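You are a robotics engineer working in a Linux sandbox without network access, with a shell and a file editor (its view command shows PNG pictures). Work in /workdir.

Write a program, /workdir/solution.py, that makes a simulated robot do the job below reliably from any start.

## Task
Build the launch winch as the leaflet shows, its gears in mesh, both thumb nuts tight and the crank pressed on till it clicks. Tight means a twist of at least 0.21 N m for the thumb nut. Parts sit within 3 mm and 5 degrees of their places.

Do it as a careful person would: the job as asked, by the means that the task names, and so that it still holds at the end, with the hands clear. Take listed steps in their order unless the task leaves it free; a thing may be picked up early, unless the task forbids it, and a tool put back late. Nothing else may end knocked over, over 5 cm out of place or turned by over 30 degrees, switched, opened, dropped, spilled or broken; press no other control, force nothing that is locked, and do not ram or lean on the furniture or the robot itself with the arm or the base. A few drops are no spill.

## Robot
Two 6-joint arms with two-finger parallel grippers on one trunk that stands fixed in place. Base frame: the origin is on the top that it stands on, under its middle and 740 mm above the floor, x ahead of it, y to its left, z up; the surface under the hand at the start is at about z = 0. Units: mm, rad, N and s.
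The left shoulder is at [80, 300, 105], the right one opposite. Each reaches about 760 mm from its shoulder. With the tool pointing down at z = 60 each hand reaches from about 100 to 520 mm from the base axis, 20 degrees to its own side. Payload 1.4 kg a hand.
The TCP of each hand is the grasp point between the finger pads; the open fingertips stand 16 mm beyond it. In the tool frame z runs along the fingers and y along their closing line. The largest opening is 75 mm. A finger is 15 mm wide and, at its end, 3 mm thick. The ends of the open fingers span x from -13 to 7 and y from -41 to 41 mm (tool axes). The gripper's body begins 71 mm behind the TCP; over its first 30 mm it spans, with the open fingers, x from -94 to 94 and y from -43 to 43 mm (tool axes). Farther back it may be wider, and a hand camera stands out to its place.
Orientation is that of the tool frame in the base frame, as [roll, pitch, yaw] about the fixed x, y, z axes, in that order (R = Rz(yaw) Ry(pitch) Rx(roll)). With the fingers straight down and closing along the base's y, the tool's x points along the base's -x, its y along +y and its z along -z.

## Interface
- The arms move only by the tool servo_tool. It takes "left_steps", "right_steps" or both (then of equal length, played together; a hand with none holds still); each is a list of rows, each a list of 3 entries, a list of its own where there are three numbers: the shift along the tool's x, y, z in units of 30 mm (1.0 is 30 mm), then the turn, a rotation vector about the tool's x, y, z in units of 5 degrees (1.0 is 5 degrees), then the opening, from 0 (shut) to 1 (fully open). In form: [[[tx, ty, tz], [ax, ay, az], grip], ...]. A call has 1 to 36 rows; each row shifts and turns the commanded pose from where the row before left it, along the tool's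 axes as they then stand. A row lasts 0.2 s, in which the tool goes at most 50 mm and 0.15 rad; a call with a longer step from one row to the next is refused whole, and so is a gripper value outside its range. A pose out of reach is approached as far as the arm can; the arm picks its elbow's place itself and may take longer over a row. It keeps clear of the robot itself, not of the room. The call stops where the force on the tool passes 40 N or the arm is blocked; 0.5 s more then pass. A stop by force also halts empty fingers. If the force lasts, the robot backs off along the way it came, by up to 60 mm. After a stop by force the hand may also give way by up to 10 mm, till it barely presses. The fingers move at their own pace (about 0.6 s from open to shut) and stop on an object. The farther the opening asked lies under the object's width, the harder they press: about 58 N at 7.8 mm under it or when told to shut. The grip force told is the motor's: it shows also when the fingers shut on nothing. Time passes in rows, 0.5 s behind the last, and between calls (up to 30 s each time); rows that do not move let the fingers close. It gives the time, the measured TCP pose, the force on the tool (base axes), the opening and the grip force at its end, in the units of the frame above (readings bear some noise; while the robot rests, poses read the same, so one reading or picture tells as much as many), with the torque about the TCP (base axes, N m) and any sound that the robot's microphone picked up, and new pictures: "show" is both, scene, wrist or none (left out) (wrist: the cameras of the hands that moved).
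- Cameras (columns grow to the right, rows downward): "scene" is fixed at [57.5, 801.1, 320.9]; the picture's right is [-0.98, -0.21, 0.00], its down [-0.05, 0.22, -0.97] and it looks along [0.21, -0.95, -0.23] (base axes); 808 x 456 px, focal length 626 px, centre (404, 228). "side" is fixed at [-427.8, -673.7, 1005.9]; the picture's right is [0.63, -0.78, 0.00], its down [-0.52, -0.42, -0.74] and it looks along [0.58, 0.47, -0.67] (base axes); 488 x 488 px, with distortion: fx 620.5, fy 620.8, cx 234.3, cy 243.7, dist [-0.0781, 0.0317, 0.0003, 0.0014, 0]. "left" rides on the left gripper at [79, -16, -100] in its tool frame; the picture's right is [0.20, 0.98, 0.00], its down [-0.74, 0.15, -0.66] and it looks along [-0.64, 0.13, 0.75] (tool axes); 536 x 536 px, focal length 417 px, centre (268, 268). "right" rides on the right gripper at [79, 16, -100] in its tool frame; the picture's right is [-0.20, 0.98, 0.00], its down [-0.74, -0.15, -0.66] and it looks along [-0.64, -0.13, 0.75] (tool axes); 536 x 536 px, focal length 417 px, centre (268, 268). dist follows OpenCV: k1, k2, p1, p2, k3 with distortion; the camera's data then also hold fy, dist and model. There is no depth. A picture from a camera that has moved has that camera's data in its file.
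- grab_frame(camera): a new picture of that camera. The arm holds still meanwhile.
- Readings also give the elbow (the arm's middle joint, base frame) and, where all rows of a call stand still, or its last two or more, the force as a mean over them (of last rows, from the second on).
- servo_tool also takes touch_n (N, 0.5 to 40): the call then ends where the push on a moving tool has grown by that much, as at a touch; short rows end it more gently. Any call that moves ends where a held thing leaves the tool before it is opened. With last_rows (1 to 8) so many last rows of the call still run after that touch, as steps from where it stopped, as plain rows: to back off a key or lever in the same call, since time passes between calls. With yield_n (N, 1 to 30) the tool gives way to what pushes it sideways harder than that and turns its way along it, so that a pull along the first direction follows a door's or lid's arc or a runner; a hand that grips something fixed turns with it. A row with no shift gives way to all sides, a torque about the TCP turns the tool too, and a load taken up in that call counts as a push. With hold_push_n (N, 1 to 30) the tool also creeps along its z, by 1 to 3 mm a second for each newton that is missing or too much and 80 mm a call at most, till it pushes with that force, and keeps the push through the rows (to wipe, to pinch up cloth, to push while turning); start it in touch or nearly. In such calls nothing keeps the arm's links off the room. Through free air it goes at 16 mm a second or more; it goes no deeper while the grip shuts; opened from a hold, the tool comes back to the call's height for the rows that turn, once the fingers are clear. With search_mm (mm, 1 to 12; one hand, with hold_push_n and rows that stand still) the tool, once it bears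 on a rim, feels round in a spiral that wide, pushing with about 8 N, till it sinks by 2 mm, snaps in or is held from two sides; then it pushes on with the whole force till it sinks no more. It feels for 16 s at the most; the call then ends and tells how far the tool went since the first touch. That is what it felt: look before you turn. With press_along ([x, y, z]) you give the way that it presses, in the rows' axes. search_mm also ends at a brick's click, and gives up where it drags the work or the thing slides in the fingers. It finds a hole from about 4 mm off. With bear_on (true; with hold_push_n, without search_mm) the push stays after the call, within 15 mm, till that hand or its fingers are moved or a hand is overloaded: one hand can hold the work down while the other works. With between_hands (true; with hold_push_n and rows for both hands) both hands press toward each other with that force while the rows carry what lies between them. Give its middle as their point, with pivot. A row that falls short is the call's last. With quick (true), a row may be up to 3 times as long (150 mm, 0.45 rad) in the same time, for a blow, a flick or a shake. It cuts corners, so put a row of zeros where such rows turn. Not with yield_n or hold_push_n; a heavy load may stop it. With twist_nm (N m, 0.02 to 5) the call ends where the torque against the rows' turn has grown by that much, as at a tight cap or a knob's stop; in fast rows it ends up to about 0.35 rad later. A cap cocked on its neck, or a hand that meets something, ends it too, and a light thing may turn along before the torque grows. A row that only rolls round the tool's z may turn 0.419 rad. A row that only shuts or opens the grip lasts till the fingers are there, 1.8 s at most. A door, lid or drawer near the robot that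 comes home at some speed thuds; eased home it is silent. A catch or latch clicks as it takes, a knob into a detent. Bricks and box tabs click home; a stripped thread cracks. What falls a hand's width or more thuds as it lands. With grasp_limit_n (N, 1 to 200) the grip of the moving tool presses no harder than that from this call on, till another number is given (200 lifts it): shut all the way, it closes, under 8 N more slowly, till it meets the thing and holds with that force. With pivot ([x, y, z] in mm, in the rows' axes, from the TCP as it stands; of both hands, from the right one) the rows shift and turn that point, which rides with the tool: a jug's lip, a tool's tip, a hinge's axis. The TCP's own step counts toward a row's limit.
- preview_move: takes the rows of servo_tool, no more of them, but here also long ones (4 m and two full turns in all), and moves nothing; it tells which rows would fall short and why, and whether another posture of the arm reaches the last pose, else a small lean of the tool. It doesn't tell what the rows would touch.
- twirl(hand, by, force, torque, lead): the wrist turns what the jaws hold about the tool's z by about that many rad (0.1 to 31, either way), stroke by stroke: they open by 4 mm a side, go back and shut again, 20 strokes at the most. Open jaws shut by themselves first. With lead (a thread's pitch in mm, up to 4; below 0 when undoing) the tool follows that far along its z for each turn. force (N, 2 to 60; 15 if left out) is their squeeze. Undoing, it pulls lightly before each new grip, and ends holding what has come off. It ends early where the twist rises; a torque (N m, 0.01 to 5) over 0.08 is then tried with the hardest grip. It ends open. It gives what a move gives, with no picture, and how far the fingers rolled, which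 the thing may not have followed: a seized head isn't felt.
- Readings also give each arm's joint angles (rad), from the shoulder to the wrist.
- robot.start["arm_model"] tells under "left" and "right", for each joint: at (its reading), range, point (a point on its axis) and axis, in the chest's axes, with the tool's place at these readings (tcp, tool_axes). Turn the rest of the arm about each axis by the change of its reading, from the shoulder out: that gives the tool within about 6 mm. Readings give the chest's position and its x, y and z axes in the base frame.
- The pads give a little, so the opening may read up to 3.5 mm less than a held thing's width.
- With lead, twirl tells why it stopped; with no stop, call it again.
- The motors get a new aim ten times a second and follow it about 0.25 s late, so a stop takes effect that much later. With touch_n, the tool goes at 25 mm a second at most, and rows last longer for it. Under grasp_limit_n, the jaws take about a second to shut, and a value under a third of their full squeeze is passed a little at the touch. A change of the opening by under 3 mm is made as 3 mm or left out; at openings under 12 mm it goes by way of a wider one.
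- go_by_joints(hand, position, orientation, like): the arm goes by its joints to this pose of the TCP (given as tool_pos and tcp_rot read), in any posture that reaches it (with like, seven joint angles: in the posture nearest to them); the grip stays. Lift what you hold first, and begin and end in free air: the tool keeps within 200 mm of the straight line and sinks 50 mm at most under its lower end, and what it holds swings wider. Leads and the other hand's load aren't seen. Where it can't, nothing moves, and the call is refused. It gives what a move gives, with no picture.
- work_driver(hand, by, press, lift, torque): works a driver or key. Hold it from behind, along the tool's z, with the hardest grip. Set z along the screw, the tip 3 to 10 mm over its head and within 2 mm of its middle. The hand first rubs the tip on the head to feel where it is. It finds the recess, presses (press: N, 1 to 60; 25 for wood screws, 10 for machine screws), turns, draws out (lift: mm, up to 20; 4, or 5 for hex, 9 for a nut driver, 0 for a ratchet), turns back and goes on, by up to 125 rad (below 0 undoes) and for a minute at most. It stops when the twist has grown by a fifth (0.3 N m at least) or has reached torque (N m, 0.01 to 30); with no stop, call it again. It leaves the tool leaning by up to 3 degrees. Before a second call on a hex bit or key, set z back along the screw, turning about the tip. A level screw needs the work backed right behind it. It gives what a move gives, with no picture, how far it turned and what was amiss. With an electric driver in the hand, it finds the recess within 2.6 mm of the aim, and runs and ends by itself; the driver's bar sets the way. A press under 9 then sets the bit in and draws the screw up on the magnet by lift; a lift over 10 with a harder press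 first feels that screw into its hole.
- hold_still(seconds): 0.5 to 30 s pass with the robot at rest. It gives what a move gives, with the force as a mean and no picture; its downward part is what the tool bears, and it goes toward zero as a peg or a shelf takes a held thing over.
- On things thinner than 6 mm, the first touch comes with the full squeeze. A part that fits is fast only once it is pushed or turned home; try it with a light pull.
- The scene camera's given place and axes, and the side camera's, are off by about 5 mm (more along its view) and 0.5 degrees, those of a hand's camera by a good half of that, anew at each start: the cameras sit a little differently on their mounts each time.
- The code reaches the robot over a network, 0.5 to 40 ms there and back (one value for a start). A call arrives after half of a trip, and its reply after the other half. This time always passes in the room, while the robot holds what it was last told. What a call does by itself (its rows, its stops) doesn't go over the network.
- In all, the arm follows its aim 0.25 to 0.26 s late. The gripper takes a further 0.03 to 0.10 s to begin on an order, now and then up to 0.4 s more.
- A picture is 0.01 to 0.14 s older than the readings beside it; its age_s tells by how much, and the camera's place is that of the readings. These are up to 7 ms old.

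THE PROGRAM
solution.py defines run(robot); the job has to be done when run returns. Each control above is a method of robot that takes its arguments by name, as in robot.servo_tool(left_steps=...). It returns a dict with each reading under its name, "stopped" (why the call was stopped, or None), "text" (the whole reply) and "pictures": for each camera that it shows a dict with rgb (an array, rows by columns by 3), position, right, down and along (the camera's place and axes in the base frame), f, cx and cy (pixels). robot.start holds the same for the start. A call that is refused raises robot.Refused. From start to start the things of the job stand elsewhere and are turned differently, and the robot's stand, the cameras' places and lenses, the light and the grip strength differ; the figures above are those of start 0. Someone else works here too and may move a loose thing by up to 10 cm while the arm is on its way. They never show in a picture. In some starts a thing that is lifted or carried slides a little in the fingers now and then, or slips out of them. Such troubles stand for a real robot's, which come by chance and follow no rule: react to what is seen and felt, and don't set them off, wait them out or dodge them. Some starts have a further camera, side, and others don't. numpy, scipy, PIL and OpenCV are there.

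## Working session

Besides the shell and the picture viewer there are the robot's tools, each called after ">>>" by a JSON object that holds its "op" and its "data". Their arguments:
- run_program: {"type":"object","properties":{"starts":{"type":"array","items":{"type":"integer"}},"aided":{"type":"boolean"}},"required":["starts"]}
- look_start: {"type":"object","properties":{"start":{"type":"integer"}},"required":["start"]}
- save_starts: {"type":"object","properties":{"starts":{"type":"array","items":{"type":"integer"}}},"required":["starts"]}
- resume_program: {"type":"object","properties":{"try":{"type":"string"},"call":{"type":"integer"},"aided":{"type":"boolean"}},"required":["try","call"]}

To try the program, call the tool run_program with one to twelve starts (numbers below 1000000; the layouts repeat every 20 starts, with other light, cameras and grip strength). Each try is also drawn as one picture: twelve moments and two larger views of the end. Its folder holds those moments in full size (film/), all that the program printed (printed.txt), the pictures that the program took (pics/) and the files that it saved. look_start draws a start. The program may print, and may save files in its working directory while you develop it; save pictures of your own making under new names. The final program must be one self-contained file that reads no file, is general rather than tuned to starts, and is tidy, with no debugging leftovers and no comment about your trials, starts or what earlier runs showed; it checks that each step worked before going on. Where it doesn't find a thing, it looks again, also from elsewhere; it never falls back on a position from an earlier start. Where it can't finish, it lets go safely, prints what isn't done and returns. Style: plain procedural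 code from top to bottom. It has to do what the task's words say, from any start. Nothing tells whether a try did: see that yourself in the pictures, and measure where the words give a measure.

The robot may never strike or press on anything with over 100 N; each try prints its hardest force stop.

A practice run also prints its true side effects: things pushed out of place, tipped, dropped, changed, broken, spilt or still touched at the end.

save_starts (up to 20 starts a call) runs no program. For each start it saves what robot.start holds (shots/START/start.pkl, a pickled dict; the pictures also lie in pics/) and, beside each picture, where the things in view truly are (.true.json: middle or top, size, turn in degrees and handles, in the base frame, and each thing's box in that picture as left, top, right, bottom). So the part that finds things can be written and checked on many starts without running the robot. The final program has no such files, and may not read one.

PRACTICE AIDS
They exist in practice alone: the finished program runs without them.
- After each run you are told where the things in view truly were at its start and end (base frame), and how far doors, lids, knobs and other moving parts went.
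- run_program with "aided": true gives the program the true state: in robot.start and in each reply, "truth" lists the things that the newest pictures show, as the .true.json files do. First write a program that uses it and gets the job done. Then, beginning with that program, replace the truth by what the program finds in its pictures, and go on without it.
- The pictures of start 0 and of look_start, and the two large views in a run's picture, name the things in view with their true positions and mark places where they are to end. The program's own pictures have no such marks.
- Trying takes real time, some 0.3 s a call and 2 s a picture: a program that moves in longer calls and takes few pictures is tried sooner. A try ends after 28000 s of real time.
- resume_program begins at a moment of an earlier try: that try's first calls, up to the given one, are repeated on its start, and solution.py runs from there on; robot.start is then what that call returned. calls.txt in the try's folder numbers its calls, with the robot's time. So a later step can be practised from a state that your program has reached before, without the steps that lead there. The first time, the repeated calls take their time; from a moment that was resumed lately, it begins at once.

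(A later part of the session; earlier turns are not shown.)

View /workdir/runs/030_start153/film.png

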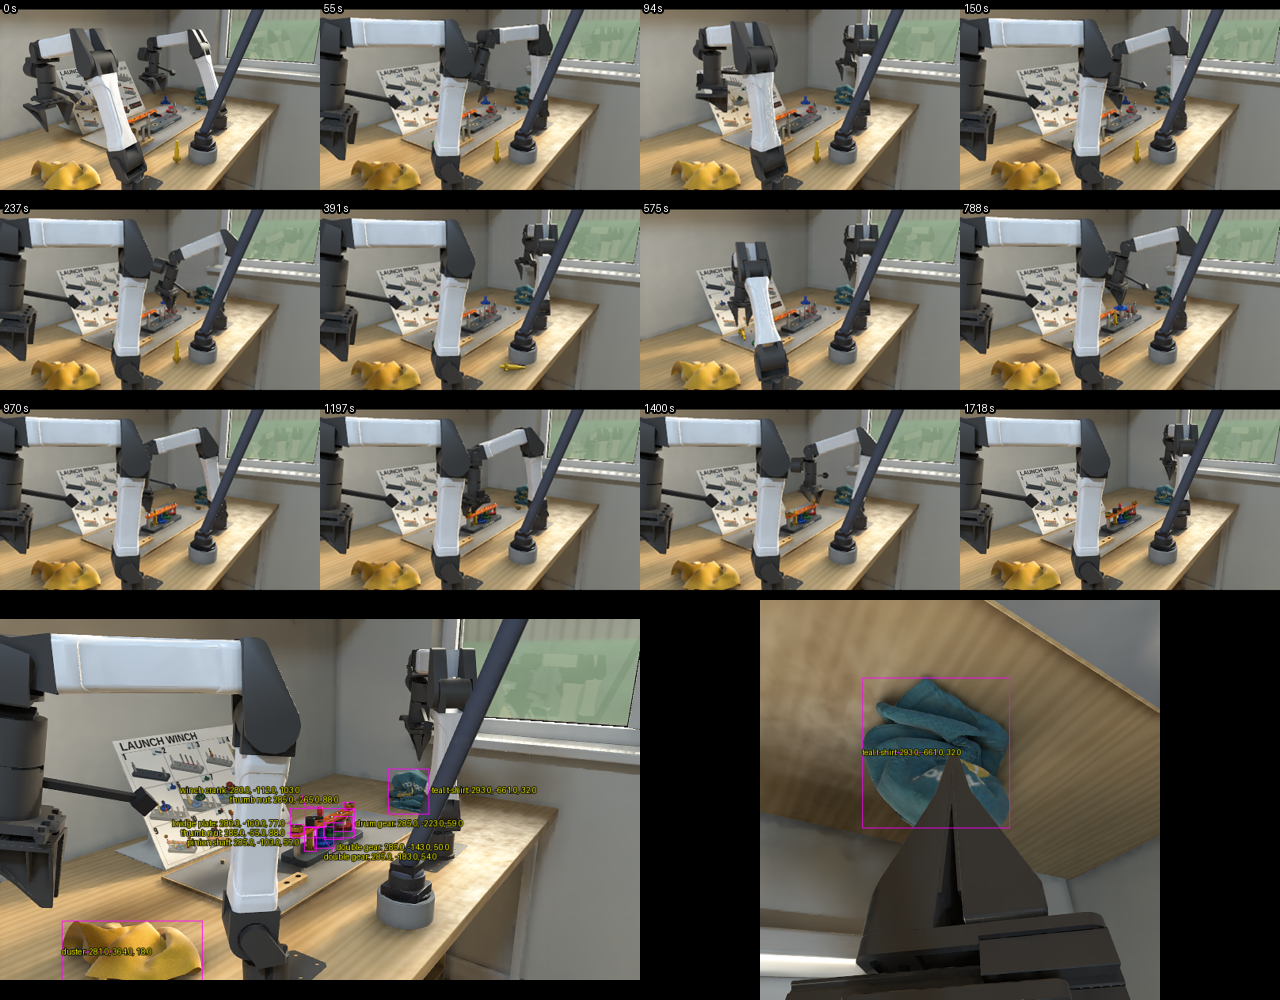

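```bash
cd /workdir && for s in 152 153 154 155 156 157 158 159 166 167 170 181; do echo "== $s"; cat runs/030_start$s/printed.txt | head -40; done; cmp runs/030_start153/solution.py solution.py && echo same; grep -nE "open\(|pickle|np\.load|imread|imwrite|truth|\.save\(" solution.py | head
```

```text
== 152
The winch is built.
== 153
Trying again: the pinion is not in the fingers.
Trying again: the pinion is not in the fingers.
Trying again: there is no free way.
Trying again: there is no free way.
Trying again: there is no free way.
The winch is built.
== 154
Trying again: the green gear is not in the fingers.
The winch is built.
== 155
The winch is built.
== 156
The winch is built.
== 157
The winch is built.
== 158
The winch is built.
== 159
Trying again: the arm was stopped: stopped in row 12 (left hand): the held thing left the tool; the commanded pose is now the measured one.
The winch is built.
== 166
The winch is built.
== 167
The winch is built.
== 170
The winch is built.
== 181
The winch is built.
same
```

View /workdir/runs/030_start157/film.png

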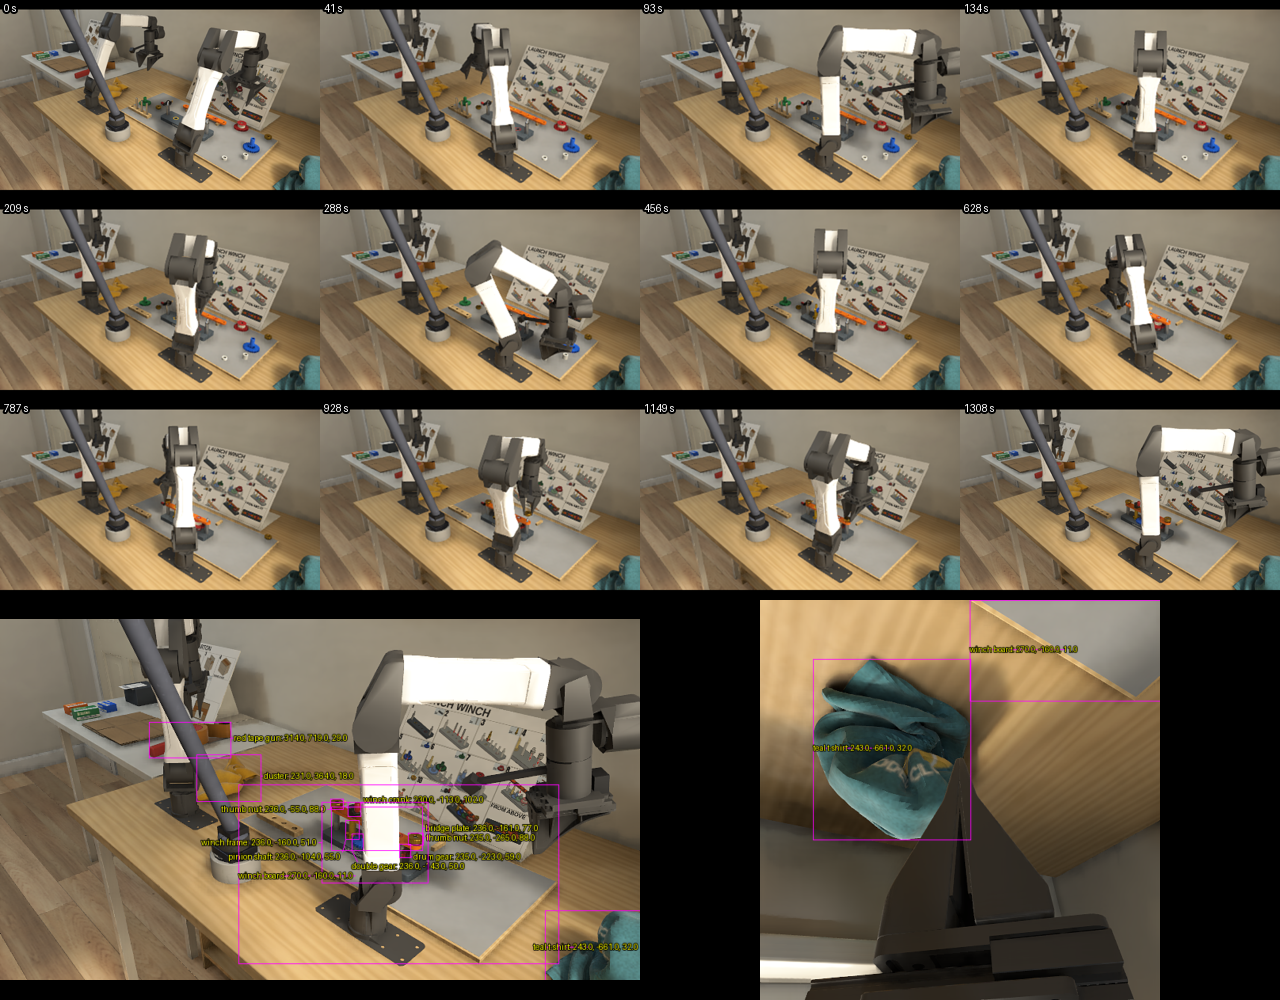

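```bash
cd /workdir && wc -l runs/030_start153/calls.txt && awk '{print}' runs/030_start153/calls.txt | cut -c1-220 | grep -nE "thud|sound|left the tool|stopped" | head -30; sed -n 1,3p runs/030_start153/calls.txt | cut -c1-300; ls runs/030_start153/film; ls runs/030_start153/pics | wc -l
```

```text
881 runs/030_start153/calls.txt
1 3.1 s servo_tool
2 6.7 s servo_tool
3 7.4 s servo_tool
00_0s.png
01_55s.png
02_94s.png
03_150s.png
04_237s.png
05_391s.png
06_575s.png
07_788s.png
08_970s.png
09_1197s.png
10_1400s.png
11_1718s.png
424
```

```bash
cd /workdir && awk '$2>=237 && $2<=400' runs/030_start153/calls.txt | head -100 | tr '\n' ';' | cut -c1-3500; echo; ls runs/030_start153/pics | grep png | sed -n 30,75p | tr '\n' ' '
```

```text
137 237.6 s servo_tool;138 240.1 s servo_tool;139 240.8 s servo_tool;140 241.9 s servo_tool;141 242.8 s servo_tool;142 244.5 s servo_tool;143 245.2 s servo_tool;144 247.3 s servo_tool;145 248.4 s servo_tool;146 251.3 s servo_tool;147 252.1 s servo_tool;148 256.1 s servo_tool;149 257.8 s servo_tool;150 259.4 s servo_tool;151 260.7 s servo_tool;152 261.9 s servo_tool;153 263.0 s servo_tool;154 264.5 s servo_tool;155 266.0 s servo_tool;156 267.5 s servo_tool;157 269.0 s servo_tool;158 270.6 s servo_tool;159 272.2 s servo_tool;160 279.4 s servo_tool;161 280.1 s servo_tool;162 289.0 s servo_tool;163 295.7 s servo_tool;164 296.4 s servo_tool;165 314.4 s servo_tool;166 315.5 s servo_tool;167 320.0 s servo_tool;168 320.7 s servo_tool;169 330.1 s servo_tool;170 331.0 s servo_tool;171 331.9 s servo_tool;172 332.8 s servo_tool;173 333.7 s servo_tool;174 334.6 s servo_tool;175 335.8 s servo_tool;176 336.9 s servo_tool;177 338.4 s servo_tool;178 339.9 s servo_tool;179 341.5 s servo_tool;180 343.0 s servo_tool;181 344.6 s servo_tool;182 350.2 s servo_tool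;183 351.0 s servo_tool;184 360.9 s servo_tool;185 365.2 s servo_tool;186 365.9 s servo_tool;187 390.9 s servo_tool;188 392.0 s servo_tool;

086_right.png 090_right.png 095_right.png 103_right.png 108_right.png 110_right.png 112_right.png 114_right.png 116_right.png 119_right.png 121_right.png 123_right.png 125_right.png 128_right.png 132_right.png 137_right.png 145_right.png 149_right.png 151_right.png 154_right.png 156_right.png 158_right.png 160_right.png 162_right.png 164_right.png 167_right.png 169_right.png 173_right.png 178_right.png 193_right.png 198_left.png 203_right.png 220_right.png 223_left.png 231_right.png 233_right.png 237_right.png 249_left.png 251_left.png 253_left.png 255_left.png 258_left.png 261_left.png 268_left.png 272_left.png 278_left.png 
```

```bash
cd /workdir && python3 -c "
from PIL import Image, ImageDraw
ns=['145','149','151','154','156','158','160','162','164','167','169','173','178']
W=268
im=Image.new('RGB',(W*5,W*3))
for i,n in enumerate(ns):
    p=Image.open(f'runs/030_start153/pics/{n}_right.png').convert('RGB').resize((W,W))
    ImageDraw.Draw(p).text((4,4),n,fill=(255,0,0))
    im.paste(p,((i%5)*W,(i//5)*W))
im.save('/tmp/m153.png')
"
```

```text
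(no output)
```

View /tmp/m153.png

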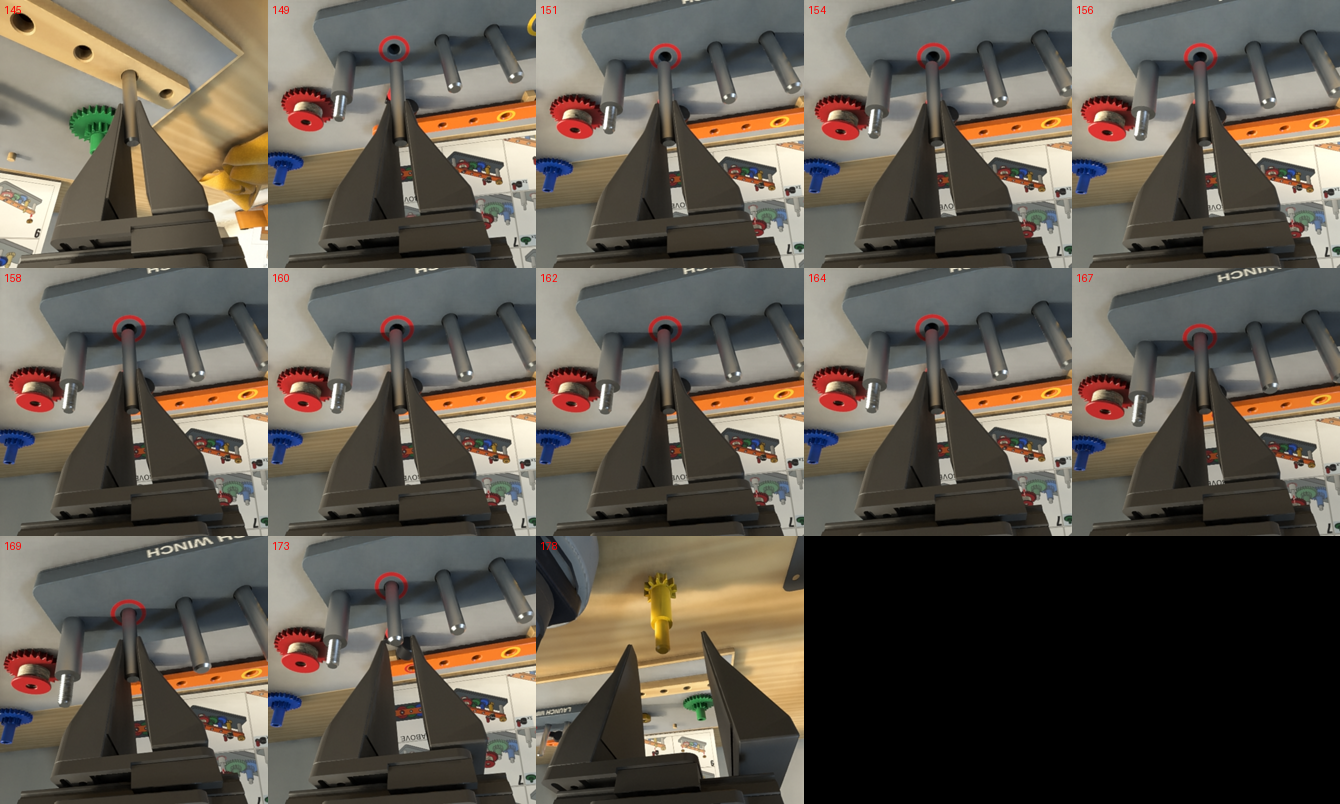

